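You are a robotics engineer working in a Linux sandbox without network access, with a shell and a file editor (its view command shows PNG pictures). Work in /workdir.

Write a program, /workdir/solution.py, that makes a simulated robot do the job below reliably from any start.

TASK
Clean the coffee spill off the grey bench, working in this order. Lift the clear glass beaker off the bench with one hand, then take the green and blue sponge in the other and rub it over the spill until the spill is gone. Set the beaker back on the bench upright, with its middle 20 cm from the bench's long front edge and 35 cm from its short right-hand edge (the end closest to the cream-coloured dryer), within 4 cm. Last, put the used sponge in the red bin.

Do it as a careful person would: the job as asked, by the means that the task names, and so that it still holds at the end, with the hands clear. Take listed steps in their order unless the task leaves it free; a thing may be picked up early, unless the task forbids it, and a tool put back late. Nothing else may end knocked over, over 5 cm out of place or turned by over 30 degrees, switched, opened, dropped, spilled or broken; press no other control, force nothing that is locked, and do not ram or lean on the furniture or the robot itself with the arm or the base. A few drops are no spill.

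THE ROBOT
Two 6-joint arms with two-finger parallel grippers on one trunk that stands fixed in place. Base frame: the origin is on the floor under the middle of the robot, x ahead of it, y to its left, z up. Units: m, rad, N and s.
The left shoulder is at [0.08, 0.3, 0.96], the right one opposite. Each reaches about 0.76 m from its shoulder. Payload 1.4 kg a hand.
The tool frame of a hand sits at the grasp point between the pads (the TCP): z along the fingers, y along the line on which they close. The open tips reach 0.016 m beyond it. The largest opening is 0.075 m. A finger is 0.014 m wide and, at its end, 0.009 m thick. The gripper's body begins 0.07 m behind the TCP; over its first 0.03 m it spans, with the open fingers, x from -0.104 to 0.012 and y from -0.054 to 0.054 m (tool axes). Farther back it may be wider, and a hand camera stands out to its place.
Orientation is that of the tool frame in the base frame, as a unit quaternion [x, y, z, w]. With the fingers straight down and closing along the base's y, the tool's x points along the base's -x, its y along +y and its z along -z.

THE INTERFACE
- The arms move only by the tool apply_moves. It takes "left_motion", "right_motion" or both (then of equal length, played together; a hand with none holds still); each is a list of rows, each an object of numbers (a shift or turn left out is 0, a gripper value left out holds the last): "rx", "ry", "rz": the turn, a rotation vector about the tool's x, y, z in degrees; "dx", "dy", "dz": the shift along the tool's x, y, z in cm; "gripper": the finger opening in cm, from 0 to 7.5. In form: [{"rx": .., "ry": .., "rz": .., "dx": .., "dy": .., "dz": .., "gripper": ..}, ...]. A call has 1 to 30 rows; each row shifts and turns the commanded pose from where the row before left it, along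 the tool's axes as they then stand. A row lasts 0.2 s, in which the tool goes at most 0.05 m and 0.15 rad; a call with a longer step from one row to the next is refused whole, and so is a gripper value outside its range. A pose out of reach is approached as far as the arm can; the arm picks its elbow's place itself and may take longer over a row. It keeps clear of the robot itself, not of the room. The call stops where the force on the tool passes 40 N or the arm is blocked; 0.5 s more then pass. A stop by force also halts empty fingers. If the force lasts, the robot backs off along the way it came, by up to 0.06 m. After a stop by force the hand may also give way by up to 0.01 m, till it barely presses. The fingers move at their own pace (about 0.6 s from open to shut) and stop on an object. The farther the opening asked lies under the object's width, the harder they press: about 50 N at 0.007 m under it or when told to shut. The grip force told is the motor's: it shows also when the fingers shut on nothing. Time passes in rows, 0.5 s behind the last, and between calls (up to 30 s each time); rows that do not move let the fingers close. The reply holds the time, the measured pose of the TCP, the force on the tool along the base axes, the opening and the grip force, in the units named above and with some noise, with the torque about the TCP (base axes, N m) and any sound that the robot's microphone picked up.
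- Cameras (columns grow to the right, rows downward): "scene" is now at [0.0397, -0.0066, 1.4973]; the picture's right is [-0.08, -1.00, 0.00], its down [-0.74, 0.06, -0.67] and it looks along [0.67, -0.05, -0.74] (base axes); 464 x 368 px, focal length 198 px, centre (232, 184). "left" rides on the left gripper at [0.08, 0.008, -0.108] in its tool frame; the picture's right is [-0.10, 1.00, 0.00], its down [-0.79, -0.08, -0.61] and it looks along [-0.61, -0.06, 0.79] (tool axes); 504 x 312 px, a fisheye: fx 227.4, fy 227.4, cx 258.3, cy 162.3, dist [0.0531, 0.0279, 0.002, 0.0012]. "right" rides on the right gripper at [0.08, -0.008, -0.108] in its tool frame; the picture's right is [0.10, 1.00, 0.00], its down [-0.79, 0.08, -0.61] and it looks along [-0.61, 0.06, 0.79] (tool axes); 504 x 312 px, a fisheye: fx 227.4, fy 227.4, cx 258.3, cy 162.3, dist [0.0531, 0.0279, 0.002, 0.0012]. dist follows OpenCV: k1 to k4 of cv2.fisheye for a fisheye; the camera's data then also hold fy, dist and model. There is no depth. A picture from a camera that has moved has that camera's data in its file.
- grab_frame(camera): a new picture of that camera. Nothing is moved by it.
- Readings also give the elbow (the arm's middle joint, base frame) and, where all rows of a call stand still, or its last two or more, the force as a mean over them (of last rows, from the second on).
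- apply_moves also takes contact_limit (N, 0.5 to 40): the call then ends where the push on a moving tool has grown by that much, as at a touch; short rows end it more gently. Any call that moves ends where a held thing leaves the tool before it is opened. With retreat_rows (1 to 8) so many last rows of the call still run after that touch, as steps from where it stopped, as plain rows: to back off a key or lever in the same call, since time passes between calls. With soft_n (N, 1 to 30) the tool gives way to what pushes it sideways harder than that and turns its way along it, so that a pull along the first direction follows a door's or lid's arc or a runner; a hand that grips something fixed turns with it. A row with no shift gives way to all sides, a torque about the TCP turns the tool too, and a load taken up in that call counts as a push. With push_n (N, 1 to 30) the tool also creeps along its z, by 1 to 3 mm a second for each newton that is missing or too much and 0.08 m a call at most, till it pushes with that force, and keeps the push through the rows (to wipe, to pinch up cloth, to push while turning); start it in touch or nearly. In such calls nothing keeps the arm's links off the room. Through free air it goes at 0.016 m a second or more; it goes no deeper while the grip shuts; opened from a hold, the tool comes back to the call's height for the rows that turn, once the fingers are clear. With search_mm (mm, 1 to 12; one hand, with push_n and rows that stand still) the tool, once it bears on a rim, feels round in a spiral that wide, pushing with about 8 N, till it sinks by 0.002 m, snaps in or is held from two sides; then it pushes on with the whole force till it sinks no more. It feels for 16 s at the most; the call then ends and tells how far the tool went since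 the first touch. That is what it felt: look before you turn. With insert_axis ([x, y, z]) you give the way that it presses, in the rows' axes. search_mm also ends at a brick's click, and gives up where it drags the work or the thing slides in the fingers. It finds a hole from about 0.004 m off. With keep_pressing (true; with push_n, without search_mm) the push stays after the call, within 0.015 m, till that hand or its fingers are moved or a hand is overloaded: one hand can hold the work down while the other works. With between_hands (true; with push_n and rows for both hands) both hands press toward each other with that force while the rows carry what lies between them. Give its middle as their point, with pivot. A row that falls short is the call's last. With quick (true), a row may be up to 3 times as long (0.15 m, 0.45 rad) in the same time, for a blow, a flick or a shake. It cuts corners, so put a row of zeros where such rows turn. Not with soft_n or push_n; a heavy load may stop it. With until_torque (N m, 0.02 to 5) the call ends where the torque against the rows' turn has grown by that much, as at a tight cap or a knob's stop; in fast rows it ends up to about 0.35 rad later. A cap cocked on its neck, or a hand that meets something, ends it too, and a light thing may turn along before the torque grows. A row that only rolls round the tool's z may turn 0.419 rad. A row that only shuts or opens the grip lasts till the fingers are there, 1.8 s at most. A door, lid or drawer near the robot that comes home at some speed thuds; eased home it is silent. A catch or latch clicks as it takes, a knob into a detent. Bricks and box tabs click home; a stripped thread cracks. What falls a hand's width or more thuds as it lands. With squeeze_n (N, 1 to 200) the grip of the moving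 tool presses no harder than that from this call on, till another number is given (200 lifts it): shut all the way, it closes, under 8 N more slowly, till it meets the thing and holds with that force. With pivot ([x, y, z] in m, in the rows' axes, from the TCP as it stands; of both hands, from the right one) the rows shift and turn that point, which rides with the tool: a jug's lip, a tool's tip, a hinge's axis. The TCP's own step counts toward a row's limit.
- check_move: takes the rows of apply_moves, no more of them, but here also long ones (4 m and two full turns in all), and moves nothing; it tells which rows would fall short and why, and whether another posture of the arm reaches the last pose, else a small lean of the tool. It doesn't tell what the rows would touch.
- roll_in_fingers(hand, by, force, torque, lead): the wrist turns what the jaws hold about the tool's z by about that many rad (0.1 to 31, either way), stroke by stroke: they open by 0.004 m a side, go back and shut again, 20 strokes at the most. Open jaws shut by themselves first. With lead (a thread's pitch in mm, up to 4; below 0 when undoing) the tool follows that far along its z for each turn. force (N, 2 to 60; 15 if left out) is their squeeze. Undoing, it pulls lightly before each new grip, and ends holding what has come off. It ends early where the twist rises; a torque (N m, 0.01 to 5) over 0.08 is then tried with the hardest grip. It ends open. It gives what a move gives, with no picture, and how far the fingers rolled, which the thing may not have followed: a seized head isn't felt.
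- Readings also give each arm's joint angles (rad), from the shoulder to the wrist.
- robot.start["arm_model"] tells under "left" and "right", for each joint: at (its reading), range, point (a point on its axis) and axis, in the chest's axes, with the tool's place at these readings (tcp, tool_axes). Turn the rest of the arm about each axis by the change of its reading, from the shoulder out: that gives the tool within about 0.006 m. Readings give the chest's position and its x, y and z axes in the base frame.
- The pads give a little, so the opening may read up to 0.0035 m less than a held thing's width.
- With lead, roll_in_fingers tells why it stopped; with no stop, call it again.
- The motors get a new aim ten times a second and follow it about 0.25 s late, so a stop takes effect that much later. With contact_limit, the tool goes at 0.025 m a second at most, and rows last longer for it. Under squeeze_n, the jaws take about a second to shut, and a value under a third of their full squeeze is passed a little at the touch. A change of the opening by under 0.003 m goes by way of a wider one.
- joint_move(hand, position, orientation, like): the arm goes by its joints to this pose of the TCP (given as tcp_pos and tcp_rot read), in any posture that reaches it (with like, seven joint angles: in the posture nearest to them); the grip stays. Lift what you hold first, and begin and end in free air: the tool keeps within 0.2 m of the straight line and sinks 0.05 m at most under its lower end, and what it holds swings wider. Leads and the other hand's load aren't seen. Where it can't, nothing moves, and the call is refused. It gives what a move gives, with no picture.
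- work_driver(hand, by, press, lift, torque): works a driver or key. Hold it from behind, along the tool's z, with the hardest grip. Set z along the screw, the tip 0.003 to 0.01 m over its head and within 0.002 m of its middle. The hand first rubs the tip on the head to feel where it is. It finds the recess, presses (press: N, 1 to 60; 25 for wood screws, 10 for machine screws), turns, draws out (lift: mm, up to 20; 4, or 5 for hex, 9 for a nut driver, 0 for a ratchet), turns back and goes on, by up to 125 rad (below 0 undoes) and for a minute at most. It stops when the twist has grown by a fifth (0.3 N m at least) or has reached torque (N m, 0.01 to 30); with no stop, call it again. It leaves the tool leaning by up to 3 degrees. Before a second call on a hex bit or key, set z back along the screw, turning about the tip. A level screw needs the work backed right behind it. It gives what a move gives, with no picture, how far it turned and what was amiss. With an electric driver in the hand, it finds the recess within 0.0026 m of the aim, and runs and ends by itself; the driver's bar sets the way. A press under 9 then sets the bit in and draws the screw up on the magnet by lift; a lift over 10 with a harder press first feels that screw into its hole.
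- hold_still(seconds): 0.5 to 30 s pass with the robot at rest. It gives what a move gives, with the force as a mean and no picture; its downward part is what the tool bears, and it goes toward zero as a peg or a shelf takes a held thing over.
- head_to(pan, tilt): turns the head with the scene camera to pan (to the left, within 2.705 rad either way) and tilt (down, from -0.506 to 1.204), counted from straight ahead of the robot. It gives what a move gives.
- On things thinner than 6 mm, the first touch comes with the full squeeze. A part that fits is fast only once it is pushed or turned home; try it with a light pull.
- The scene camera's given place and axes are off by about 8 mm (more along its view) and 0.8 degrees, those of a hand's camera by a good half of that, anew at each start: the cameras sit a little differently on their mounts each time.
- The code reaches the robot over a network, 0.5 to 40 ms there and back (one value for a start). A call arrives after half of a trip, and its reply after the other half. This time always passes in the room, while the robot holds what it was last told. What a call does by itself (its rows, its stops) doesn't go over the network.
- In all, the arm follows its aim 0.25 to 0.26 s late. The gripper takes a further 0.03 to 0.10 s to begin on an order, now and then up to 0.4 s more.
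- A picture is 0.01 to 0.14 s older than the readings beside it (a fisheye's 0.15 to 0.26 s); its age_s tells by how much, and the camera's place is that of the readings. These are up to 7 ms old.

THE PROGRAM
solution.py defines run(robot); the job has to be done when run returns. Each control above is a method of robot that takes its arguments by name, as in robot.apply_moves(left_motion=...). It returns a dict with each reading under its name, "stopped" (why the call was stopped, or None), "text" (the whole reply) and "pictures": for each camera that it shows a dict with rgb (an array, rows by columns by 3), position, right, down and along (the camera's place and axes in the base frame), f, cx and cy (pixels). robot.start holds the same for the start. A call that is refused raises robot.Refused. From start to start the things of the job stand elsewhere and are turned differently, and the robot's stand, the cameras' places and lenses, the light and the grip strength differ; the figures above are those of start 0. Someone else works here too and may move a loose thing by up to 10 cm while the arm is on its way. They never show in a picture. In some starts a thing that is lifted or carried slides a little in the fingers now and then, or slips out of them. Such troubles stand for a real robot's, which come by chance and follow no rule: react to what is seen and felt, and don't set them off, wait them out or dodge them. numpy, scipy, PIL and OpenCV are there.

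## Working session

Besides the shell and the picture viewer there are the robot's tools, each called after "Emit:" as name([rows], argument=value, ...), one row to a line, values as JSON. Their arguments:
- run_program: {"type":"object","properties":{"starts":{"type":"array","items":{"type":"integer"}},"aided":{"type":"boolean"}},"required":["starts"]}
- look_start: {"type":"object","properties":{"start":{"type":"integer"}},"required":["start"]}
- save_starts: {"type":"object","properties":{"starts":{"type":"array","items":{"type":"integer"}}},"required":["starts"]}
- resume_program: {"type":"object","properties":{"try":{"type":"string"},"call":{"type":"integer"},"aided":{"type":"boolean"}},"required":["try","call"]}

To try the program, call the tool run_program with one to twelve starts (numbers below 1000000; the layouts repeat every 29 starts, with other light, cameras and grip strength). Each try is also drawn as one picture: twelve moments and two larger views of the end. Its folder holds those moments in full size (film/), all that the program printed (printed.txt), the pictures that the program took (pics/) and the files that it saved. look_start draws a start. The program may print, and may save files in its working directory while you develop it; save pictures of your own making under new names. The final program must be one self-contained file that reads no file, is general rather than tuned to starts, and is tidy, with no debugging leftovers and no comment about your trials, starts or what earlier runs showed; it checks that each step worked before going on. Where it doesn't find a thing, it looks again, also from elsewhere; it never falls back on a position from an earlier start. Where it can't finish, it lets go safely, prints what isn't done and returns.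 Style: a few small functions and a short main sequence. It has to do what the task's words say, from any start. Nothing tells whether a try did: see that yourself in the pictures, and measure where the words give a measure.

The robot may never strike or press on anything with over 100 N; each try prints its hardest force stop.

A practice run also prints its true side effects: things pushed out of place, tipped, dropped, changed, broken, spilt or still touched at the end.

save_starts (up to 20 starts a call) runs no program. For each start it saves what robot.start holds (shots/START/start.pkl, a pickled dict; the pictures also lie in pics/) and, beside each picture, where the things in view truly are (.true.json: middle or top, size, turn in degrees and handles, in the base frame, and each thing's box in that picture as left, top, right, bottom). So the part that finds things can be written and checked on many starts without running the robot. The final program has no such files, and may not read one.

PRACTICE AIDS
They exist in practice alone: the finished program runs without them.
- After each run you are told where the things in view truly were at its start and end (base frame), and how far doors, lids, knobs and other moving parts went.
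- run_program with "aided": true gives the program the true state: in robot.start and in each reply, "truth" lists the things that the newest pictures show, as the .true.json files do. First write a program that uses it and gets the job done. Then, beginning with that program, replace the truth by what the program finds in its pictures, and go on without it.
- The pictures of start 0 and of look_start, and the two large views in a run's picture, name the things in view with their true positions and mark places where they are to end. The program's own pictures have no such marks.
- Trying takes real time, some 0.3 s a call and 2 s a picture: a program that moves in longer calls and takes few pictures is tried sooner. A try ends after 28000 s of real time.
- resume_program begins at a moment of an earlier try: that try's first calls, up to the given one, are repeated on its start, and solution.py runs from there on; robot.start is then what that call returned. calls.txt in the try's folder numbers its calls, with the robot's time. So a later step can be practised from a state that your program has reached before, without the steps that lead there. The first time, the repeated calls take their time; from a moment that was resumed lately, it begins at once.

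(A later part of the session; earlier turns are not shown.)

View /workdir/v/a.png

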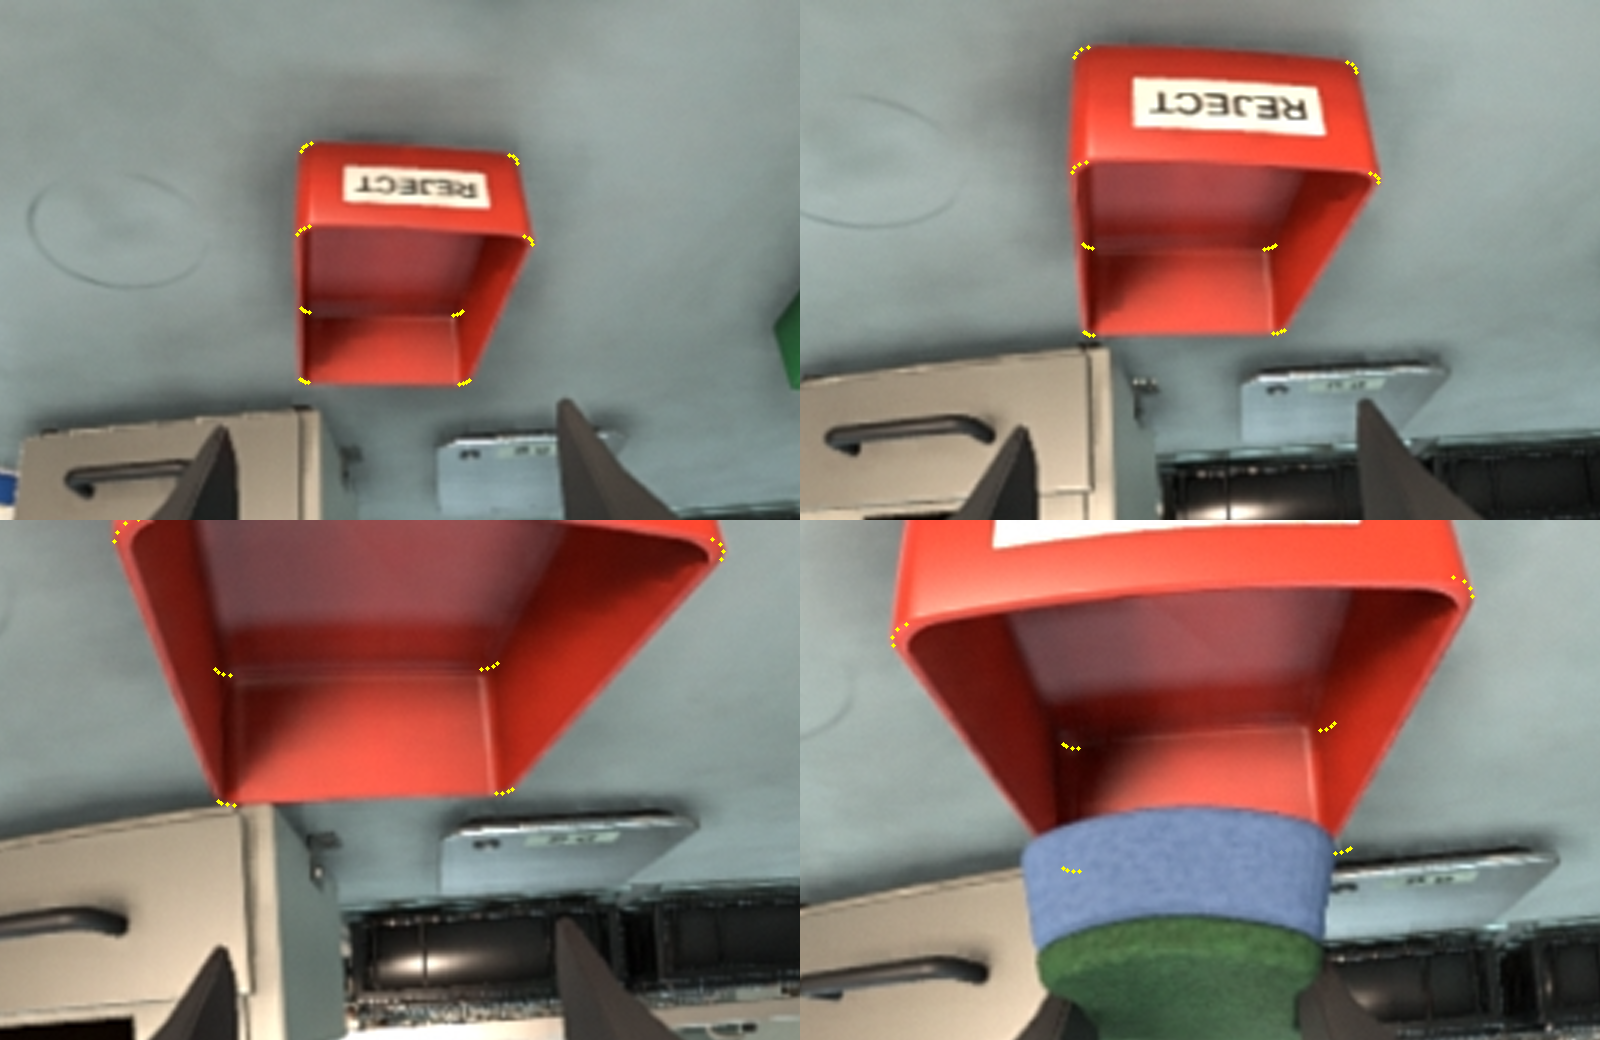

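```bash
cd /workdir && sed -n 1,400p dev/core.py
```

```text
"""Lift the beaker, sponge up the coffee, set the beaker on its mark and put the sponge in the red bin.

The right hand holds the beaker by its rim and the left hand works the sponge. The scene camera finds
the things roughly, the hand cameras find them exactly. Lengths are in metres, angles in degrees, and
the place of a thing is [x, y, z, yaw].
"""

import cv2
import numpy as np
from scipy import ndimage, optimize
from scipy.spatial.transform import Rotation

BENCH = 0.80
FROM_FRONT, FROM_RIGHT = 0.20, 0.35
RIM_RADIUS, FOOT_RADIUS = 0.0335, 0.023
BEAKER = np.array([0.070, 0.070, 0.094])
SPONGE = np.array([0.090, 0.060, 0.032])
SCOURER = 0.008
BIN = np.array([0.140, 0.100, 0.050])
BOTTLE = np.array([0.110, 0.110, 0.230])
UP = np.array([0.0, 0.0, 1.0])
LIFT = 0.06 * UP

# Tool frame: the outline of a finger as the hand camera sees it (y from the jaw's face),
# and points on the open fingers, the gripper's body, the wrist and the camera.
FINGER = np.array([[-25.5, 0, -10.3], [-8.2, 0, 12.8], [4, 0, 16.4], [4, 3.4, 18.7], [6, 7, -10.5], [8, 14.7, -35.3]]) / 1000
HAND = np.array(
    [(x, side * y, 0.016 - 0.086 * k) for k in np.linspace(0, 1, 6) for side in (-1, 1)
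     for x in (0.004 + 0.004 * k, -0.012 - 0.058 * k) for y in (0.0375, 0.043 + 0.022 * k)]
    + [(x, y, z) for x in (-0.104, -0.046, 0.012) for y in (-0.06, 0, 0.06) for z in (-0.07, -0.1)]
    + [(x, y, z) for x in (-0.1, -0.02) for y in (-0.04, 0.04) for z in (-0.15, -0.2, -0.25)]
    + [(x, y, z) for x in (0.065, 0.1) for y in (-0.025, 0.025) for z in (-0.128, -0.093)])


class Trouble(Exception):
    """A step did not work and may be tried again."""


# ---------------------------------------------------------------- geometry

def heading(angle):
    angle = np.radians(angle)
    return np.stack([np.cos(angle), np.sin(angle), 0 * angle], -1)


def turn(angle):
    return Rotation.from_euler("z", angle, degrees=True).as_matrix()


def orient(azimuth, tilt, roll=0):
    """Tool axes with the fingers tilted from straight down toward the azimuth."""
    angles = np.stack(np.broadcast_arrays(azimuth, 180.0 - tilt, roll), -1)
    return Rotation.from_euler("ZYZ", angles, degrees=True).as_matrix()


def level(point, height):
    return np.array([point[0], point[1], height])


def apart(a, b):
    return np.hypot(a[0] - b[0], a[1] - b[1])


def middle(points):
    return (points.min(0) + points.max(0)) / 2


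def combinations(*ranges):
    return [grid.ravel() for grid in np.meshgrid(*ranges)]


def plane(centre, half, step, height=BENCH):
    xs, ys = (c + step * np.arange(-round(h / step), round(h / step) + 1) for c, h in zip(centre, half))
    return np.stack(np.broadcast_arrays(xs[:, None], ys, height), -1)


def box_points(size, low=0.001, rounding=0.006):
    arc = heading(np.arange(11.25, 360, 22.5))
    outline = np.sign(arc) * (size / 2 - rounding) + rounding * arc
    return np.concatenate([outline + UP * low, outline + UP * size[2]])


def clearance(points, axes, obstacles):
    """Room between the hand and the bench or the boxes (place, size) on it, for many poses."""
    hand = points[:, None] + HAND @ axes.transpose(0, 2, 1)
    room = hand[..., 2].min(1) - BENCH
    for place, size in obstacles:
        local = (hand - level(place, BENCH)) @ turn(place[3])
        room = np.minimum(room, (np.abs(local) - size * [0.5, 0.5, 1]).max(2).min(1))
    return room


# ---------------------------------------------------------------- seeing

class View:
    """A picture with its camera model, in log colours relative to the grey of the bench."""

    def __init__(self, picture):
        self.position = np.array(picture["position"], float)
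        self.axes = np.array([picture[name] for name in ("right", "down", "along")], float)
        self.focal = np.array([picture["f"], picture.get("fy", picture["f"])])
        self.centre = np.array([picture["cx"], picture["cy"]]) - 0.5
        self.angles = np.linspace(0, 1.5, 1500)
        self.radii = np.tan(self.angles)
        if "dist" in picture:
            self.radii = self.angles * np.polyval([*picture["dist"][::-1], 1], self.angles ** 2)
        colour = np.log(picture["rgb"].astype(np.float32) + 6)
        ground = self.on_plane(pixels_of(np.ones(colour.shape[:2])))
        grey = colour.reshape(-1, 3)
        plain = np.ptp(grey, axis=1) < 0.35
        ahead = plain & (np.abs(ground[:, :2] - [0.55, 0]) < [0.25, 0.4]).all(1)
        grey = grey[ahead if ahead.sum() > 2000 else plain]
        colour -= np.median(grey[grey[:, 1] >= np.median(grey[:, 1])], axis=0)
        self.light = colour.mean(2)
        self.red, self.blue = colour[..., 0] - colour[..., 1], colour[..., 2] - colour[..., 1]

    def pixels(self, points):
        local = (points - self.position) @ self.axes.T
        off = np.maximum(np.hypot(local[..., 0], local[..., 1]), 1e-9)
        scale = np.interp(np.arctan2(off, local[..., 2]), self.angles, self.radii) / off
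        return self.centre + self.focal * local[..., :2] * scale[..., None]

    def rays(self, pixels):
        flat = (pixels - self.centre) / self.focal
        off = np.maximum(np.linalg.norm(flat, axis=-1, keepdims=True), 1e-9)
        angle = np.interp(off, self.radii, self.angles)
        return np.concatenate([flat / off * np.sin(angle), np.cos(angle)], -1) @ self.axes

    def on_plane(self, pixels, height=BENCH):
        rays = self.rays(pixels)
        return self.position + rays * (height - self.position[2]) / np.minimum(rays[..., 2:], -1e-3)

    def sample(self, image, points):
        return read_pixels(image, self.pixels(points))

    def pixel_size(self, point):
        return np.linalg.norm(point - self.position) / self.focal[0]

    def mask(self, colour):
        red, blue, light = (cv2.GaussianBlur(a, (0, 0), 0.6) for a in (self.red, self.blue, self.light))
        return {
            "green": (red < -0.2) & (blue < -0.1) & (blue < 0.35 * red) & (light > -1.7),
            "blue": (blue > 0.14) & (red < 0.05) & (light > -1.3),
            "red": (red > 0.55) & (blue > -0.55 * red),
            "orange": (red > 0.35) & (blue < -0.5) & (blue < -0.7 * red) & (light + red > -0.2),
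            "brown": (red > 0.2) & (blue < -0.25) & (blue < -0.7 * red) & (light + red < -0.2),
        }[colour]


def read_pixels(image, pixels):
    return cv2.remap(image.astype(np.float32), pixels.astype(np.float32), None, cv2.INTER_LINEAR, borderValue=np.nan)


def pixels_of(mask):
    return np.argwhere(mask)[:, ::-1].astype(float)


def blobs(mask, least):
    labels, count = ndimage.label(mask, np.ones((3, 3)))
    sizes = np.bincount(labels.ravel())
    return [labels == k for k in sorted(range(1, count + 1), key=lambda k: -sizes[k]) if sizes[k] >= least]


def on_bench(point):
    return 0.1 < point[0] < 0.95 and abs(point[1]) < 0.6


def fit_outline(view, parts, covering, start, tcp):
    """Fit the outlines of (mask, model points) pairs; gives the misfit, the place and the picture's lean.

    Next to covering things and to the picture's border the model may reach beyond the mask.
    A hand camera leans a few degrees about the TCP, so with a TCP the lean and the height are free too.
    """
    look = view.rays(pixels_of(parts[0][0]).mean(0))
    across = np.cross(look, view.axes[0])
    across /= np.linalg.norm(across)
    sides = heading(np.arange(0, 360, 7.5))[:, :2] @ np.array([across, np.cross(look, across)])
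    covering = ndimage.binary_opening(covering & ~parts[0][0], np.ones((3, 3)))
    covering = ndimage.binary_dilation(covering, np.ones((3, 3)), iterations=3, border_value=1)
    doubt = np.array([1e-5] * 3 if tcp is None else [0.004, 0.04, 0.04])
    pivot = start if tcp is None else tcp

    def extents(rays):
        return view.focal[0] * (rays / (rays @ look)[:, None] @ sides.T)

    rims = [mask & ~ndimage.binary_erosion(mask) for mask, _ in parts]
    reached = [extents(view.rays(pixels_of(rim))) for rim in rims]
    seen = np.concatenate([extent.max(0) + 0.3 for extent in reached])
    free = np.concatenate([~covering[rim][extent.argmax(0)] for rim, extent in zip(rims, reached)])

    def misfit(x):
        rise, *lean = x[3:] * doubt
        placed = [model @ turn(x[2]).T + [x[0], x[1], BENCH + rise] - pivot for _, model in parts]
        gaps = np.concatenate([extents(Rotation.from_rotvec([*lean, 0]).apply(points) + pivot - view.position).max(0)
                               for points in placed]) - seen
        return np.append(np.where(free, gaps, np.minimum(gaps, 0)), x[3:])

    fits = [optimize.least_squares(misfit, [*start[:2], yaw, 0, 0, 0], x_scale=[0.003, 0.003, 3, 1, 1, 1],
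                                   loss="soft_l1", f_scale=0.7, max_nfev=40) for yaw in (0, 45, 90, 135)]
    best = min(fits, key=lambda fit: fit.cost)
    rise, *lean = best.x[3:] * doubt
    error = np.abs(best.fun[:-3]).sum() / free.sum() * view.pixel_size(start) if free.mean() > 0.3 else np.inf
    return error, np.array([*best.x[:2], BENCH + rise, best.x[2]]), np.array([*lean, 0])


def best_fit(fits, limit):
    fits = [fit for fit in fits if fit[0] < limit]
    return min(fits, key=lambda fit: fit[0])[1:] if fits else (None, None)


def find_sponge(view, tcp=None):
    green, blue = view.mask("green"), view.mask("blue")
    fits = []
    for whole in blobs(ndimage.binary_closing(green | blue, iterations=2), 60):
        spot = view.on_plane(pixels_of(whole), BENCH + SPONGE[2] / 2)
        top = blobs(whole & green, 40)
        if top and (whole & blue).sum() > 3 and on_bench(spot.mean(0)) and np.ptp(spot, axis=0).max() > 0.05:
            parts = [(whole, box_points(SPONGE)), (top[0], box_points(SPONGE, SPONGE[2] - SCOURER))]
            fits.append(fit_outline(view, parts, view.light < -0.6, np.median(spot, axis=0), tcp))
    return best_fit(fits, 0.004 if tcp is None else 0.0015)


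def find_bin(view, tcp=None):
    covering = (view.light < -0.6) | view.mask("green") | view.mask("blue")
    fits = []
    for whole in blobs(ndimage.binary_closing(view.mask("red")), 150):
        spot = view.on_plane(pixels_of(whole), BENCH + BIN[2] / 2)
        if on_bench(spot.mean(0)) and np.ptp(spot, axis=0).max() > 0.07:
            fits.append(fit_outline(view, [(whole, box_points(BIN))], covering, np.median(spot, axis=0), tcp))
    return best_fit(fits, 0.005)


def find_bottle(view):
    for blob in blobs(ndimage.binary_opening(view.mask("orange")), 100):
        spot = view.on_plane(pixels_of(blob))
        foot = spot[np.linalg.norm(spot - view.position, axis=1).argmin()]
        if on_bench(foot):
            azimuth = np.degrees(np.arctan2(*(foot - view.position)[1::-1]))
            return np.append(foot + 0.035 * heading(azimuth), 0)


def find_spill(view):
    """Points of the bench that the coffee covers."""
    bottle = ndimage.binary_dilation(ndimage.binary_opening(view.mask("orange"), iterations=2), iterations=3)
    for blob in blobs(view.mask("brown") & ~bottle, 30):
        spot = view.on_plane(pixels_of(blob))
        if on_bench(spot.mean(0)) and 0.04 < np.ptp(spot, axis=0).max() < 0.2:
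            return spot


def find_stains(view, centre, radius, least):
    """Points near the centre that are browner than the bench around them by the given amount."""
    points = plane(centre, [radius + 0.02] * 2, 0.002)
    tint = view.sample(cv2.GaussianBlur(view.red - view.blue, (0, 0), 1.5), points)
    distance = np.linalg.norm(points - level(centre, BENCH), axis=-1)
    tint = np.nan_to_num(tint - np.nanmedian(tint[distance > radius]))
    stained = ndimage.binary_opening((tint > least) & (distance < radius), np.ones((2, 2)))
    return points[stained]


def ring_scores(view, centre, half, step, height, radius, gap):
    """For each point of a level grid, how much of a dark ring is drawn around it."""
    pad = int(np.ceil((radius + gap) / step)) + 1
    points = plane(centre, np.add(half, pad * step), step, height)
    light = view.sample(view.light, points)

    def at(shift):
        i, j = np.round(shift[:2] / step).astype(int) + pad
        return light[i:i + light.shape[0] - 2 * pad, j:j + light.shape[1] - 2 * pad]

    dips = (np.minimum(at(way * (radius - gap)), at(way * (radius + gap))) - at(way * radius)
            for way in heading(np.arange(0, 360, 10.0)))
    return points[pad:-pad, pad:-pad], sum(np.clip(np.nan_to_num(dip) / 0.15, -1, 1) for dip in dips) / 36


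def find_beaker(view, centre=(0.48, -0.08), half=(0.36, 0.52)):
    """The place of the upright beaker, from the dark rings of its foot and its rim."""
    pixel = view.pixel_size(level(centre, BENCH + BEAKER[2]))
    close = pixel < 0.002
    step, gap = (0.001, 0.0045) if close else (0.002, 0.0075)
    feet, foot = ring_scores(view, centre, half, step, BENCH + 0.002, FOOT_RADIUS, gap + 0.001)
    foot_near = ndimage.maximum_filter(foot, 21) if close else foot
    best, place = 0.9, None
    for rise in np.arange(-0.012, 0.013, 0.002) if close else [0]:
        _, rim = ring_scores(view, centre, half, step, BENCH + BEAKER[2] + rise, RIM_RADIUS, gap)
        score = foot_near + (rim if close else ndimage.maximum_filter(rim, 3))
        if score.max() > best:
            best, place = score.max(), np.array([*feet.reshape(-1, 3)[score.argmax(), :2], BENCH + rise, 0])
    return place


def find_edge(view, inside, outward, span):
    """Distance from a point of the bench to the first long straight edge in the outward direction."""
    steps = np.arange(0.04, 0.7, 0.002)
    shares = []
    for azimuth in outward + np.arange(-3, 3.1, 1.0):
        points = inside + steps[:, None, None] * heading(azimuth) + np.arange(*span, 0.002)[:, None] * heading(azimuth + 90)
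        flat = np.stack([view.sample(channel, points) for channel in (view.light, view.red, view.blue)])
        across, along = (np.linalg.norm(ndimage.gaussian_filter(flat, (0, 1, 3), order), axis=0) for order in ((0, 1, 0), (0, 0, 1)))
        edge = np.nan_to_num(across - 3 * along)
        crest = (edge >= ndimage.maximum_filter1d(edge, 3, axis=0)) & (edge > 0.008)
        shares.append(ndimage.maximum_filter1d(crest.astype(float), 3, axis=0).mean(1))
    share = np.max(shares, axis=0)
    peaks = np.flatnonzero((share > 0.65) & (share >= ndimage.maximum_filter1d(share, 5)))
    return steps[peaks[0]] if len(peaks) else None


def find_mark(view, inside):
    """Where the beaker belongs, measured from the bench's front and right-hand edges."""
    front, right = find_edge(view, inside, 180, (-0.3, 0.2)), find_edge(view, inside, -90, (-0.15, 0.25))
    if front and right:
        return inside + [FROM_FRONT - front, FROM_RIGHT - right, 0]


def find_layout(view):
    spill = find_spill(view)
    mark = None if spill is None else find_mark(view, middle(spill))
    if mark is not None:
        return spill, mark


def finger_scores(view, tcp, axes, width, offsets):
    """How well the open fingers match the picture if the camera sits off its given place by each offset."""
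    line = np.concatenate([np.linspace(a, b, 7)[1:] for a, b in zip(FINGER, FINGER[1:])]).reshape(-1, 6, 3) + [0, width / 2, 0]
    score = 0
    for side in (1, -1):
        points = tcp + (line * [1, side, 1]) @ axes.T
        normal = np.diff(view.pixels(points), axis=1).reshape(-1, 2)[:, ::-1] * [side, -side]
        normal *= 1.5 / np.linalg.norm(normal, axis=1, keepdims=True)
        pixels = view.pixels(points[:, :-1].reshape(-1, 3) - (offsets @ axes.T)[:, None])
        contrast = read_pixels(view.light, pixels + normal) - read_pixels(view.light, pixels - normal)
        score = score + np.tanh(contrast / 0.4).mean(1)
    return score


# ---------------------------------------------------------------- moving

class Reach:
    """Closed-form kinematics of one arm, to tell which poses it can take."""

    def __init__(self, model, chest):
        used = [0, 1, 3, 4, 5, 6]
        point = np.array(model["point"])[used] + chest
        tcp, tool = np.array(model["tcp"]) + chest, np.array(model["tool_axes"]).T
        wrist = point[5] + tool[:, 2] * ((point[4] - point[5]) @ tool[:, 2])
        self.foot = level(point[0], point[1, 2])
        self.shoulder = np.linalg.norm(point[1] - self.foot)
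        self.links = np.linalg.norm(np.diff([*point[1:4], wrist], axis=0), axis=1)
        self.wrist = (wrist - tcp) @ tool
        self.limits = np.array(model["range"])[used]
        self.limits[1:4] += (self.joints(tcp, tool)[0] - np.array(model["at"])[used])[1:4, None]
        self.limits[4] -= np.pi / 2

    def joints(self, points, axes):
        wrist = points + axes @ self.wrist - self.foot
        yaw = np.arctan2(wrist[..., 1], wrist[..., 0])
        side = np.einsum("...i,...ij->...j", heading(np.degrees(yaw) + 90), axes)
        dip = np.arctan2(-axes[..., 2, 2], (axes[..., 2] * heading(np.degrees(yaw))).sum(-1))
        upper, fore, hand = self.links
        x = np.hypot(wrist[..., 0], wrist[..., 1]) - self.shoulder - hand * np.cos(dip)
        z = wrist[..., 2] + hand * np.sin(dip)
        elbow = np.arccos(np.clip((x * x + z * z - upper ** 2 - fore ** 2) / (2 * upper * fore), -1, 1))
        shoulder = -np.arctan2(z, x) - np.arctan2(fore * np.sin(elbow), upper + fore * np.cos(elbow))
        angles = [yaw, shoulder, elbow, dip - shoulder - elbow,
                  np.arcsin(np.clip(side[..., 2], -1, 1)), np.arctan2(side[..., 0], side[..., 1])]
        return np.stack(angles, -1), upper + fore - np.hypot(x, z)

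    def slack(self, points, axes):
        """Roughly how far the poses lie inside the arm's reach and its joints' ranges."""
        angles, stretch = self.joints(points, axes)
        room = np.minimum(angles - self.limits[:, 0], self.limits[:, 1] - angles)
        return np.minimum(stretch, 0.15 * room[..., [1, 3, 4, 5]].min(-1))

    def nearest(self, point, axes):
        """The point, drawn in toward the shoulder if the arm cannot stretch that far."""
        for _ in range(4):
            point = point + min(self.joints(point, axes)[1] - 0.001, 0) * heading(self.azimuth(point))
        return point

    def azimuth(self, point):
        return np.degrees(np.arctan2(point[1] - self.foot[1], point[0] - self.foot[0]))


class Arm:
    """One arm with its gripper and camera. It keeps track of the commanded pose, which rows are relative to."""

    def __init__(self, robot, readings, side):
        self.robot, self.readings, self.side = robot, readings, side
        self.reach = Reach(robot.start["arm_model"][side], np.array(robot.start["chest position"]))
        self.aim, self.aim_axes = self.tcp, self.axes
        self.hold = None
        self.lean = np.zeros(3)
        shifts = np.stack(combinations(np.arange(-12, 13), np.arange(-12, 13), np.arange(-20, 21, 2)), -1) / 1000
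        self.mounts = shifts @ View(robot.start["pictures"][side]).axes @ self.axes
        self.mount_scores = np.zeros(len(shifts))

    @property
    def tcp(self):
        return np.array(self.readings[self.side + "_tcp_pos"])
```

```bash
cd /workdir && sed -n 400,900p dev/core.py; cat dev/tail.py; cat dev/mk.sh; cat dev/probe1.py
```

```text
    @property
    def axes(self):
        return Rotation.from_quat(self.readings[self.side + "_tcp_rot"]).as_matrix()

    @property
    def width(self):
        return self.readings[self.side + "_gripper_width"]

    def grips(self):
        return self.width > 0.003 and self.readings[self.side + "_grasp_force"] > 2

    def play(self, rows, **options):
        for first in range(0, len(rows), 30):
            reply = self.robot.apply_moves(**{self.side + "_motion": rows[first:first + 30]}, **options)
            self.readings.update(reply)
            if reply["stopped"]:
                self.aim, self.aim_axes = self.tcp, self.axes
                raise Trouble(reply["stopped"])
            if "out of reach" in reply["text"]:
                self.aim, self.aim_axes = self.tcp, self.axes
        if self.hold and not self.grips():
            raise Trouble(f"the {self.side} hand has lost what it held")

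    def go(self, *points, axes=None, step=0.03):
        """Move through the points in straight lines, turning to the axes on the way to the first."""
        rows = []
        axes = self.aim_axes if axes is None else axes
        for point in points:
            point = self.reach.nearest(point, axes)
            swing = Rotation.from_matrix(self.aim_axes.T @ axes).as_rotvec()
            count = int(np.ceil(max(np.linalg.norm(point - self.aim) / step, np.linalg.norm(swing) / min(4 * step, 0.13), 1)))
            for _ in range(count):
                shift = 100 * (point - self.aim) @ self.aim_axes / count
                rows.append(dict(zip(("dx", "dy", "dz", "rx", "ry", "rz"), [*shift, *np.degrees(swing / count)])))
                self.aim_axes = self.aim_axes @ Rotation.from_rotvec(swing / count).as_matrix()
            self.aim = point
        self.play(rows + [{}])

    def settle(self, point, within=0.002, step=0.012):
        """Shift the command until the soft arm has truly got to the point."""
        for _ in range(4):
            if np.linalg.norm(point - self.tcp) < within:
                break
            self.go(self.aim + point - self.tcp, step=step)
            if self.tcp[2] - max(point[2], self.aim[2]) > 0.015:
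                raise Trouble(f"something is in the way of the {self.side} hand")

    def rise(self, height):
        if self.tcp[2] < height - 0.015:
            self.go(level(self.aim, height), step=0.02)

    def set_jaws(self, width, **options):
        self.play([{"gripper": 100 * width}, {}, {}], **options)

    def release(self, width=0.075):
        self.hold = None
        self.set_jaws(width)

    def look(self):
        """A hand camera view, corrected by where the open fingers appear and by the known lean."""
        view = View(self.robot.grab_frame(camera=self.side)["pictures"][self.side])
        if self.width > 0.07:
            self.mount_scores += finger_scores(view, self.tcp, self.axes, self.width, self.mounts)
        if self.mount_scores.any():
            view.position += self.axes @ self.mounts[self.mount_scores.argmax()]
        if self.hold:
            upright = Rotation.from_rotvec(-self.axes @ self.lean)
            view.position, view.axes = self.tcp + upright.apply(view.position - self.tcp), upright.apply(view.axes)
        return view

    def choose(self, cost, axes, stops, obstacles=(), room=0.02):
        """Index of the cheapest pose, among those that are reachable and clear at all of the stops."""
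        slack = np.min([self.reach.slack(points, axes) for points in stops], axis=0)
        clear = np.min([clearance(points, axes, obstacles) for points in stops], axis=0)
        swing = Rotation.from_matrix(self.aim_axes.T @ axes).magnitude()
        best = np.argmin(cost + 0.2 * swing + 500 * np.maximum(0.006 - slack, 0) + 200 * np.maximum(room - clear, 0))
        if slack[best] < -0.01 or clear[best] < -0.005:
            raise Trouble(f"no free pose within reach of the {self.side} arm")
        return best

    def carry(self, point, tilt, offset, obstacles=()):
        """Bring what lies at the offset from the TCP over the point, at an easy azimuth."""
        swing = np.arange(-90, 91, 10.0)
        axes = orient(self.reach.azimuth(point) + swing, tilt)
        points = point - axes @ offset
        best = self.choose((swing / 45) ** 2, axes, [points], obstacles)
        self.go(points[best], axes=axes[best], step=0.02)
        return points[best]


# ---------------------------------------------------------------- planning

def lookout(centre, axes, distance):
    """TCP position from which the hand camera sees a thing whole, above the fingertips."""
    return centre - axes @ np.array([0.032, 0, distance])


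def plan_pinch(arm, beaker, mark, obstacles):
    """Pinch of the beaker's rim, tilted just enough that the mark can be reached too."""
    swing, side, tilt = combinations(np.arange(-90, 91, 10.0), [-1, 1], np.arange(25, 46, 2.5))
    axes = orient(arm.reach.azimuth(beaker) + swing, tilt)
    points = beaker[:3] + UP * (BEAKER[2] - 0.015) + RIM_RADIUS * side[:, None] * axes[..., 1]
    views = lookout(beaker[:3] + UP * BEAKER[2] / 2, axes, 0.1)
    at_mark = arm.reach.slack(level(mark, BENCH + BEAKER[2] - 0.015) + LIFT, orient(arm.reach.azimuth(mark), tilt))
    cost = tilt / 10 + (swing / 60) ** 2 - 0.1 * side + 500 * np.maximum(0.015 - at_mark, 0)
    best = arm.choose(cost, axes, [points, points + LIFT, views], obstacles, 0.03)
    return views[best], points[best], axes[best], tilt[best]


def plan_sponge_grip(arm, sponge, spill, obstacles):
    """Grip across the sponge; the farther the spill, the more tilted and the nearer to the sponge's end."""
    flip, tilt = combinations([0, 180], np.arange(30, 45.1, 1.5))
    behind = np.interp(tilt, [30, 45], [0.015, 0.038])[:, None]
    axes = orient(sponge[3] + flip, tilt)
    points = sponge[:3] + 0.027 * UP - behind * heading(sponge[3] + flip)
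    views = lookout(sponge[:3] + UP * SPONGE[2] / 2, axes, 0.06)
    azimuth = arm.reach.azimuth(middle(spill))
    far_side = spill[(spill @ heading(azimuth)).argmax()] + 0.027 * UP
    at_spill = arm.reach.slack(far_side - (behind + 0.025) * heading(azimuth), orient(azimuth, tilt))
    cost = tilt / 10 + 200 * np.maximum(0.004 - at_spill, 0)
    best = arm.choose(cost, axes, [points, views + 0.03 * UP], obstacles, 0.008)
    return views[best], points[best], axes[best], tilt[best]


def plan_strokes(stains, axes, offset, height):
    """Sideways strokes over the stains, first over their near side and then over their far side."""
    across = axes[:, 1]
    ahead = np.cross(across, UP)
    along, sideways = stains @ ahead, stains @ across
    lanes = np.sort([along.min() + 0.025, along.max() - 0.02]) if np.ptp(along) > 0.045 else [along.mean()] * 2
    ends = middle(sideways) + np.array([-1, 1]) * max(np.ptp(sideways) / 2 + 0.005, 0.035)
    path = [(lanes[0], ends.mean())] + [(lane, end) for lane in lanes for end in [*ends, *ends]] + [(lanes[1], ends.mean())]
    return np.array([level(a * ahead + b * across - axes @ offset, height) for a, b in path])


def plan_drop(arm, bin_place, hold, obstacles):
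    """Pose that leaves the held sponge the most room in the bin's mouth, as low and as level as may be."""
    swing, tilt, roll = combinations(np.arange(-90, 91, 7.5), np.arange(25, 86, 5.0), np.arange(-75, 76, 7.5))
    axes = orient(arm.reach.azimuth(bin_place) + swing, tilt, roll)
    sponge_axes = turn(bin_place[3]).T @ axes @ orient(0, hold["tilt"]).T
    extent = np.abs(sponge_axes) @ (SPONGE / 2 - 0.006) + 0.006
    margin = BIN[:2] / 2 - 0.003 - extent[:, :2]
    fitting = np.flatnonzero(margin.min(1) > 0.004)
    k, long_share, short_share, height = combinations(fitting, [0, 1], [0, 1], np.arange(0.055, 0.11, 0.005))
    nearer = np.sign((arm.reach.foot - bin_place[:3]) @ turn(bin_place[3]))[:2]
    shift = np.maximum(margin[k] - 0.011, 0) * np.c_[long_share, short_share] * nearer
    points = bin_place[:3] + np.c_[shift, height] @ turn(bin_place[3]).T - axes[k] @ hold["offset"]
    cost = (-200 * np.minimum(margin[k] - np.abs(shift), 0.017).sum(1) + 30 * height
            + 2.4 * axes[k, 2, 1] ** 2 + 2 * sponge_axes[k, 2, 0] ** 2)
    near = np.flatnonzero(arm.reach.slack(points, axes[k]) > -0.01)
    if not len(near):
        raise Trouble("the bin is out of reach")
    best = near[arm.choose(cost[near], axes[k[near]], [points[near], points[near] + 0.03 * UP], [(bin_place, BIN), *obstacles], 0.006)]
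    return points[best], axes[k[best]]


# ---------------------------------------------------------------- the job

class Job:
    def __init__(self, robot):
        self.robot = robot
        readings = dict(robot.start)
        self.left, self.right = Arm(robot, readings, "left"), Arm(robot, readings, "right")
        self.spill = self.mark = self.wet = None
        self.shift = np.zeros(4)
        self.things = {}
        self.undone = ["the spill is not wiped up", "the beaker is not on its mark", "the sponge is not in the bin"]

    def scene(self):
        return View(self.robot.grab_frame(camera="scene")["pictures"]["scene"])

    def search(self, name, find):
        """Look with the scene camera; failing that, look again with the head turned and the free arms moved."""
        for pan, raised in ((0, 0), (-0.3, 0.08), (0.3, 0.16)):
            if pan:
                for arm in (self.left, self.right):
                    if not arm.hold:
                        self.park(arm, raised)
                self.robot.head_to(pan=pan, tilt=0.9)
            view = self.scene()
            if pan:
                self.robot.head_to(pan=0, tilt=0.9)
            found = find(view)
            if found is not None:
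                self.note_obstacles(view)
                return found
        raise Trouble(f"{name} was not found")

    def note_obstacles(self, view):
        for name, place, size in (("bin", find_bin(view)[0], BIN), ("bottle", find_bottle(view), BOTTLE)):
            if place is not None:
                self.things[name] = place + self.shift, size

    def obstacles(self, *but):
        return [thing for name, thing in self.things.items() if name not in but]

    def park(self, arm, raised=0):
        """Take an empty hand out to its side, clear of the work and of the scene camera's view."""
        point = np.array([0.2, np.sign(arm.reach.foot[1]) * 0.58, 0.98 + raised])
        arm.rise(0.95)
        arm.go(point, axes=orient(arm.reach.azimuth(point), 15), step=0.04)

    def survey(self):
        self.robot.head_to(pan=0, tilt=0.9)
        self.park(self.left)
        self.park(self.right)
        self.spill, self.mark = self.search("the spill or the bench's corner", find_layout)

    def close_in(self, arm, place, plan, find):
        """Look at a thing from close by until it is where the hand expects it; gives its place and the grip."""
        for _ in range(4):
            view, _, axes, _ = plan(place)
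            arm.go(view + 0.03 * UP * (arm is self.left), view, axes=axes)
            expected, place = place, find(arm.look(), place)
            if place is None:
                raise Trouble(f"the {arm.side} hand's camera does not show the thing")
            if apart(place, expected) < 0.02:
                return place, *plan(place)[1:]
        raise Trouble("the thing does not stay in its place")

    def lift_beaker(self):
        arm = self.right
        if arm.hold:
            return
        seen = self.search("the beaker", find_beaker)
        beaker, point, axes, tilt = self.close_in(
            arm, seen + self.shift, lambda place: plan_pinch(arm, place, self.mark + self.shift[:3], self.obstacles("beaker")),
            lambda view, place: find_beaker(view, place, (0.12, 0.12)))
        arm.go(point + 0.045 * UP, axes=axes)
        arm.set_jaws(0.04)
        arm.settle(point + 0.045 * UP, 0.004)
        arm.settle(point, 0.003)
        arm.set_jaws(0, squeeze_n=25)
        if not (arm.grips() and arm.width < 0.02):
            raise Trouble("the fingers missed the beaker's rim")
        arm.hold = {"tilt": tilt, "offset": (beaker[:3] - point) @ axes, "height": arm.tcp[2]}
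        self.things.pop("beaker", None)
        arm.go(point + LIFT, step=0.012)
        arm.settle(point + LIFT, 0.006)

    def carry_beaker(self, point):
        arm = self.right
        base = level(point + self.shift[:3], arm.hold["height"] - BEAKER[2] + 0.015)
        return arm.carry(base + LIFT, arm.hold["tilt"], arm.hold["offset"], self.obstacles())

    def take_sponge(self):
        arm = self.left
        if arm.hold:
            return

        def find(view, _):
            place, lean = find_sponge(view, arm.tcp)
            if place is not None:
                arm.lean = lean @ arm.axes
            return place

        seen = self.search("the sponge", lambda view: find_sponge(view)[0])
        sponge, point, axes, tilt = self.close_in(
            arm, seen + self.shift, lambda place: plan_sponge_grip(arm, place, self.spill + self.shift[:3], self.obstacles()), find)
        arm.go(point + 0.03 * UP, axes=axes)
        arm.settle(point + 0.03 * UP)
        arm.settle(point)
        arm.set_jaws(0.045)
        if not arm.grips():
            raise Trouble("the fingers missed the sponge")
        arm.hold = {"tilt": tilt, "offset": (sponge[:3] + UP * SPONGE[2] / 2 - arm.tcp) @ arm.axes, "height": arm.tcp[2]}
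        arm.go(level(point, 0.91), step=0.015)

    def view_spill(self):
        centre = middle(self.spill) + self.shift[:3]
        azimuth = self.left.reach.azimuth(centre)
        self.left.go(level(centre - 0.05 * heading(azimuth), 0.905), axes=orient(azimuth, 45), step=0.025)
        return self.left.look()

    def rub(self, stains, press):
        arm = self.left
        axes = orient(arm.reach.azimuth(middle(stains)), arm.hold["tilt"])
        path = plan_strokes(stains, axes, arm.hold["offset"], arm.hold["height"])
        arm.go(path[0] + 0.04 * UP, path[0] + 0.012 * UP, axes=axes, step=0.02)
        lag = np.clip(arm.tcp[2] - arm.aim[2], 0, 0.012)
        for part in np.array_split(path - (lag + press) * UP, 3):
            arm.go(*part, step=0.015)
            if not self.right.grips():
                raise Trouble("the beaker has slipped out")
        arm.go(arm.aim + 0.07 * UP, step=0.02)

    def wipe(self):
        self.lift_beaker()
        self.carry_beaker(self.mark + [-0.07, -0.21, 0])
        self.take_sponge()
        view = self.view_spill()
        if self.wet is None:
            centre = middle(self.spill)
            self.wet = find_stains(view, centre, 0.09, 0.4)
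            if len(self.wet) < 300:
                self.wet = None
                raise Trouble("the hand camera does not show the spill")
            self.shift[:2] = (middle(self.wet) - centre)[:2]
        stains = self.wet
        for attempt in range(6):
            self.rub(stains, 0.012 + 0.002 * attempt)
            stains = find_stains(self.view_spill(), middle(self.wet), 0.075, 0.08)
            if len(stains) < 3:
                if attempt:
                    return
                stains = self.wet
        raise Trouble("some coffee is left")

    def rest_sponge(self):
        arm = self.left
        if arm.hold:
            arm.carry(np.array([self.mark[0] - 0.06, 0.46, 0.895]), arm.hold["tilt"], arm.hold["offset"], self.obstacles())
        else:
            self.park(arm)

    def set_beaker(self):
        arm = self.right
        self.rest_sponge()
        self.lift_beaker()
        point = self.carry_beaker(self.mark) - LIFT
        arm.go(point + 0.02 * UP, step=0.015)
        arm.settle(point + 0.02 * UP, 0.004)
        arm.go(arm.aim - 0.028 * UP, step=0.005)
        arm.release(0.04)
        arm.go(arm.aim + 0.08 * UP, step=0.015)
        arm.release()
        self.park(arm)
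        beaker = self.search("the beaker", find_beaker)
        self.things["beaker"] = beaker + self.shift, BEAKER
        if apart(beaker, self.mark) > 0.022:
            raise Trouble("the beaker stands off its mark")

    def bin_sponge(self):
        arm = self.left
        self.take_sponge()
        self.rest_sponge()
        bin_place = self.search("the red bin", lambda view: find_bin(view)[0]) + self.shift
        point, axes = plan_drop(arm, bin_place, arm.hold, self.obstacles("bin"))
        arm.go(point + 0.04 * UP, axes=axes, step=0.025)
        arm.settle(point + 0.03 * UP, 0.003)
        arm.look()
        arm.settle(point)
        arm.release()
        arm.go(arm.aim + 0.05 * UP, step=0.02)
        self.park(arm)
        self.search("the red bin", lambda view: find_bin(view)[0])

    def back_off(self):
        """After a trouble: lift what is still held, and take empty hands away."""
        for arm in (self.left, self.right):
            if arm.hold and arm.grips():
                arm.go(level(arm.aim, arm.hold["height"] + (0.08 if arm is self.left else LIFT[2])), step=0.015)
            else:
                arm.release(0.075 if arm is self.left else 0.04)
                arm.rise(0.95)
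                arm.release()
                self.park(arm)


def persist(job, step, tries=4):
    for attempt in range(tries):
        try:
            if attempt:
                job.back_off()
            step()
            return True
        except Trouble as trouble:
            print(f"{step.__name__}: {trouble}")
    return False


def run(robot):
    job = Job(robot)
    for step in (job.survey, job.wipe, job.set_beaker, job.bin_sponge):
        if not persist(job, step):
            return


# ======== practice-only logging ========
import pickle as _pk, traceback as _tb, sys as _sys
np.set_printoptions(precision=4, suppress=True, linewidth=200)
class _Proxy:
    def __init__(s, r):
        s.r = r; s.start = r.start; s.Refused = r.Refused; s.log = [dict(r.start, call='start')]; s.last = r.start; s.seen = {}
    def __getattr__(s, n):
        def f(**k):
            o = getattr(s.r, n)(**k)
            st = [x.name for x in _tb.extract_stack()[:-1] if x.name not in ('play', '<lambda>')][-3:]
            s.last = {**s.last, 'pictures': {}, 'stopped': None, **o}
            s.log.append(dict(s.last, call=n, where=st, args=k)); l = s.last
            if n == 'apply_moves':
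                h = 'left' if 'left_motion' in k else 'right'
                a = getattr(_J[0], h)
                print('%3d t%5.1f %s %s n%d tcp %s err %s w %.4f g %.1f F %s %s' % (len(s.log) - 1, l['time'], '>'.join(st), h[0], len(k[h + '_motion']), np.array(l[h + '_tcp_pos']), ((l[h + '_tcp_pos'] - a.aim) * 1000).round(), l[h + '_gripper_width'], l[h + '_grasp_force'], l[h + '_wrist_force'], o['stopped'] or ''), *[x for x in o['text'].split('\n') if any(w in x.lower() for w in ('sound', 'short', 'reach', 'heard'))])
            else:
                print('%3d %s %s %s' % (len(s.log) - 1, '>'.join(st), n, k))
            if n == 'grab_frame':
                for t in o.get('truth', []):
                    if t['name'] in ('sponge', 'lab beaker', 'reject bin'):
                        v = (t['centre'], t.get('yaw'), t.get('tilt'))
                        if s.seen.get(t['name']) != v: print('        TRUE', t['name'], *v)
                        s.seen[t['name']] = v
            return o
        return f
def _wrap(n):
    g = globals()[n]
    def f(*a, **k):
        o = g(*a, **k)
        if n in ('find_stains',): print('      ', n, len(o), middle(o)[:2] if len(o) else '', np.ptp(o, axis=0)[:2] if len(o) else '')
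        elif n == 'find_layout': print('      ', n, o and (middle(o[0]), np.ptp(o[0], axis=0), o[1]))
        elif n.startswith('plan_') and n != 'plan_strokes':
            R = [x for x in o if np.shape(x) == (3, 3)][0]; e = Rotation.from_matrix(R).as_euler('ZYZ', degrees=True)
            print('      ', n, o[0 if n == 'plan_drop' else 1], 'az %.0f tilt %.1f roll %.0f' % (e[0], 180 - e[1], e[2]))
        else: print('      ', n, o)
        return o
    globals()[n] = f
for _n in [n for n in list(globals()) if n.startswith(('find_', 'plan_')) and n not in ('find_spill', 'find_edge', 'find_mark', 'plan_strokes')]: _wrap(_n)
_J = []; _init = Job.__init__
def _i(s, r): _J[:] = [s]; _init(s, r)
Job.__init__ = _i
_run = run
def run(robot):
    p = _Proxy(robot)
    try: _run(p)
    finally:
        j = _J[0]; print('shift', j.shift, 'mounts', [a.mounts[a.mount_scores.argmax()] for a in (j.left, j.right)], 'lean', np.degrees(j.left.lean))
        _pk.dump(p.log, open('log.pkl', 'wb'))
cd /workdir; cat dev/core.py dev/tail.py > solution.py

def run(robot):
    job = Job(robot); arm = job.right
    arm.rise(.95)
    def tr(w):
        o = robot.grab_frame(camera='right')
        t = [t for t in o['truth'] if t['name'] == 'lab beaker'][0]
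        rel = (np.array(t['centre']) - arm.tcp) * 1000
        print('#####', w, 'tilt', t['tilt'], 'yaw', t['yaw'], 'rel', rel.round(), t['foot_top_z'], 'w', arm.width)
        return np.array([*t['centre'][:2], .8, 0])
    b = np.array([.424, -.315, .8, 0])
    for tilt, back, depth, sq, az in [(30, .009, .015, 25, 0), (30, .009, .015, 12, 0), (30, .016, .015, 25, 0), (42, .009, .015, 25, 0), (42, .009, .008, 25, 0), (30, .009, .008, 25, 0)]:
        axes = orient(az, tilt)
        arm.go(lookout(b[:3] + UP * .047, axes, .1), axes=axes)
        b = find_beaker(arm.look(), b, (.12, .12))
        point = b[:3] + UP * (BEAKER[2] - depth) + RIM_RADIUS * axes[:, 1] - back * heading(az)
        arm.go(point + .045 * UP); arm.set_jaws(.04); arm.settle(point, .002)
        print('#####', tilt, back, depth, sq)
        arm.set_jaws(0, squeeze_n=sq)
        arm.go(arm.aim + .04 * UP, step=.012); tr('lifted')
        arm.go(arm.aim + [0, .06, 0], arm.aim, step=.02); arm.play([{}] * 20); tr('later')
        arm.go(arm.aim - .046 * UP, step=.008); arm.release(.04); arm.go(arm.aim + .07 * UP, step=.02); arm.release()
```

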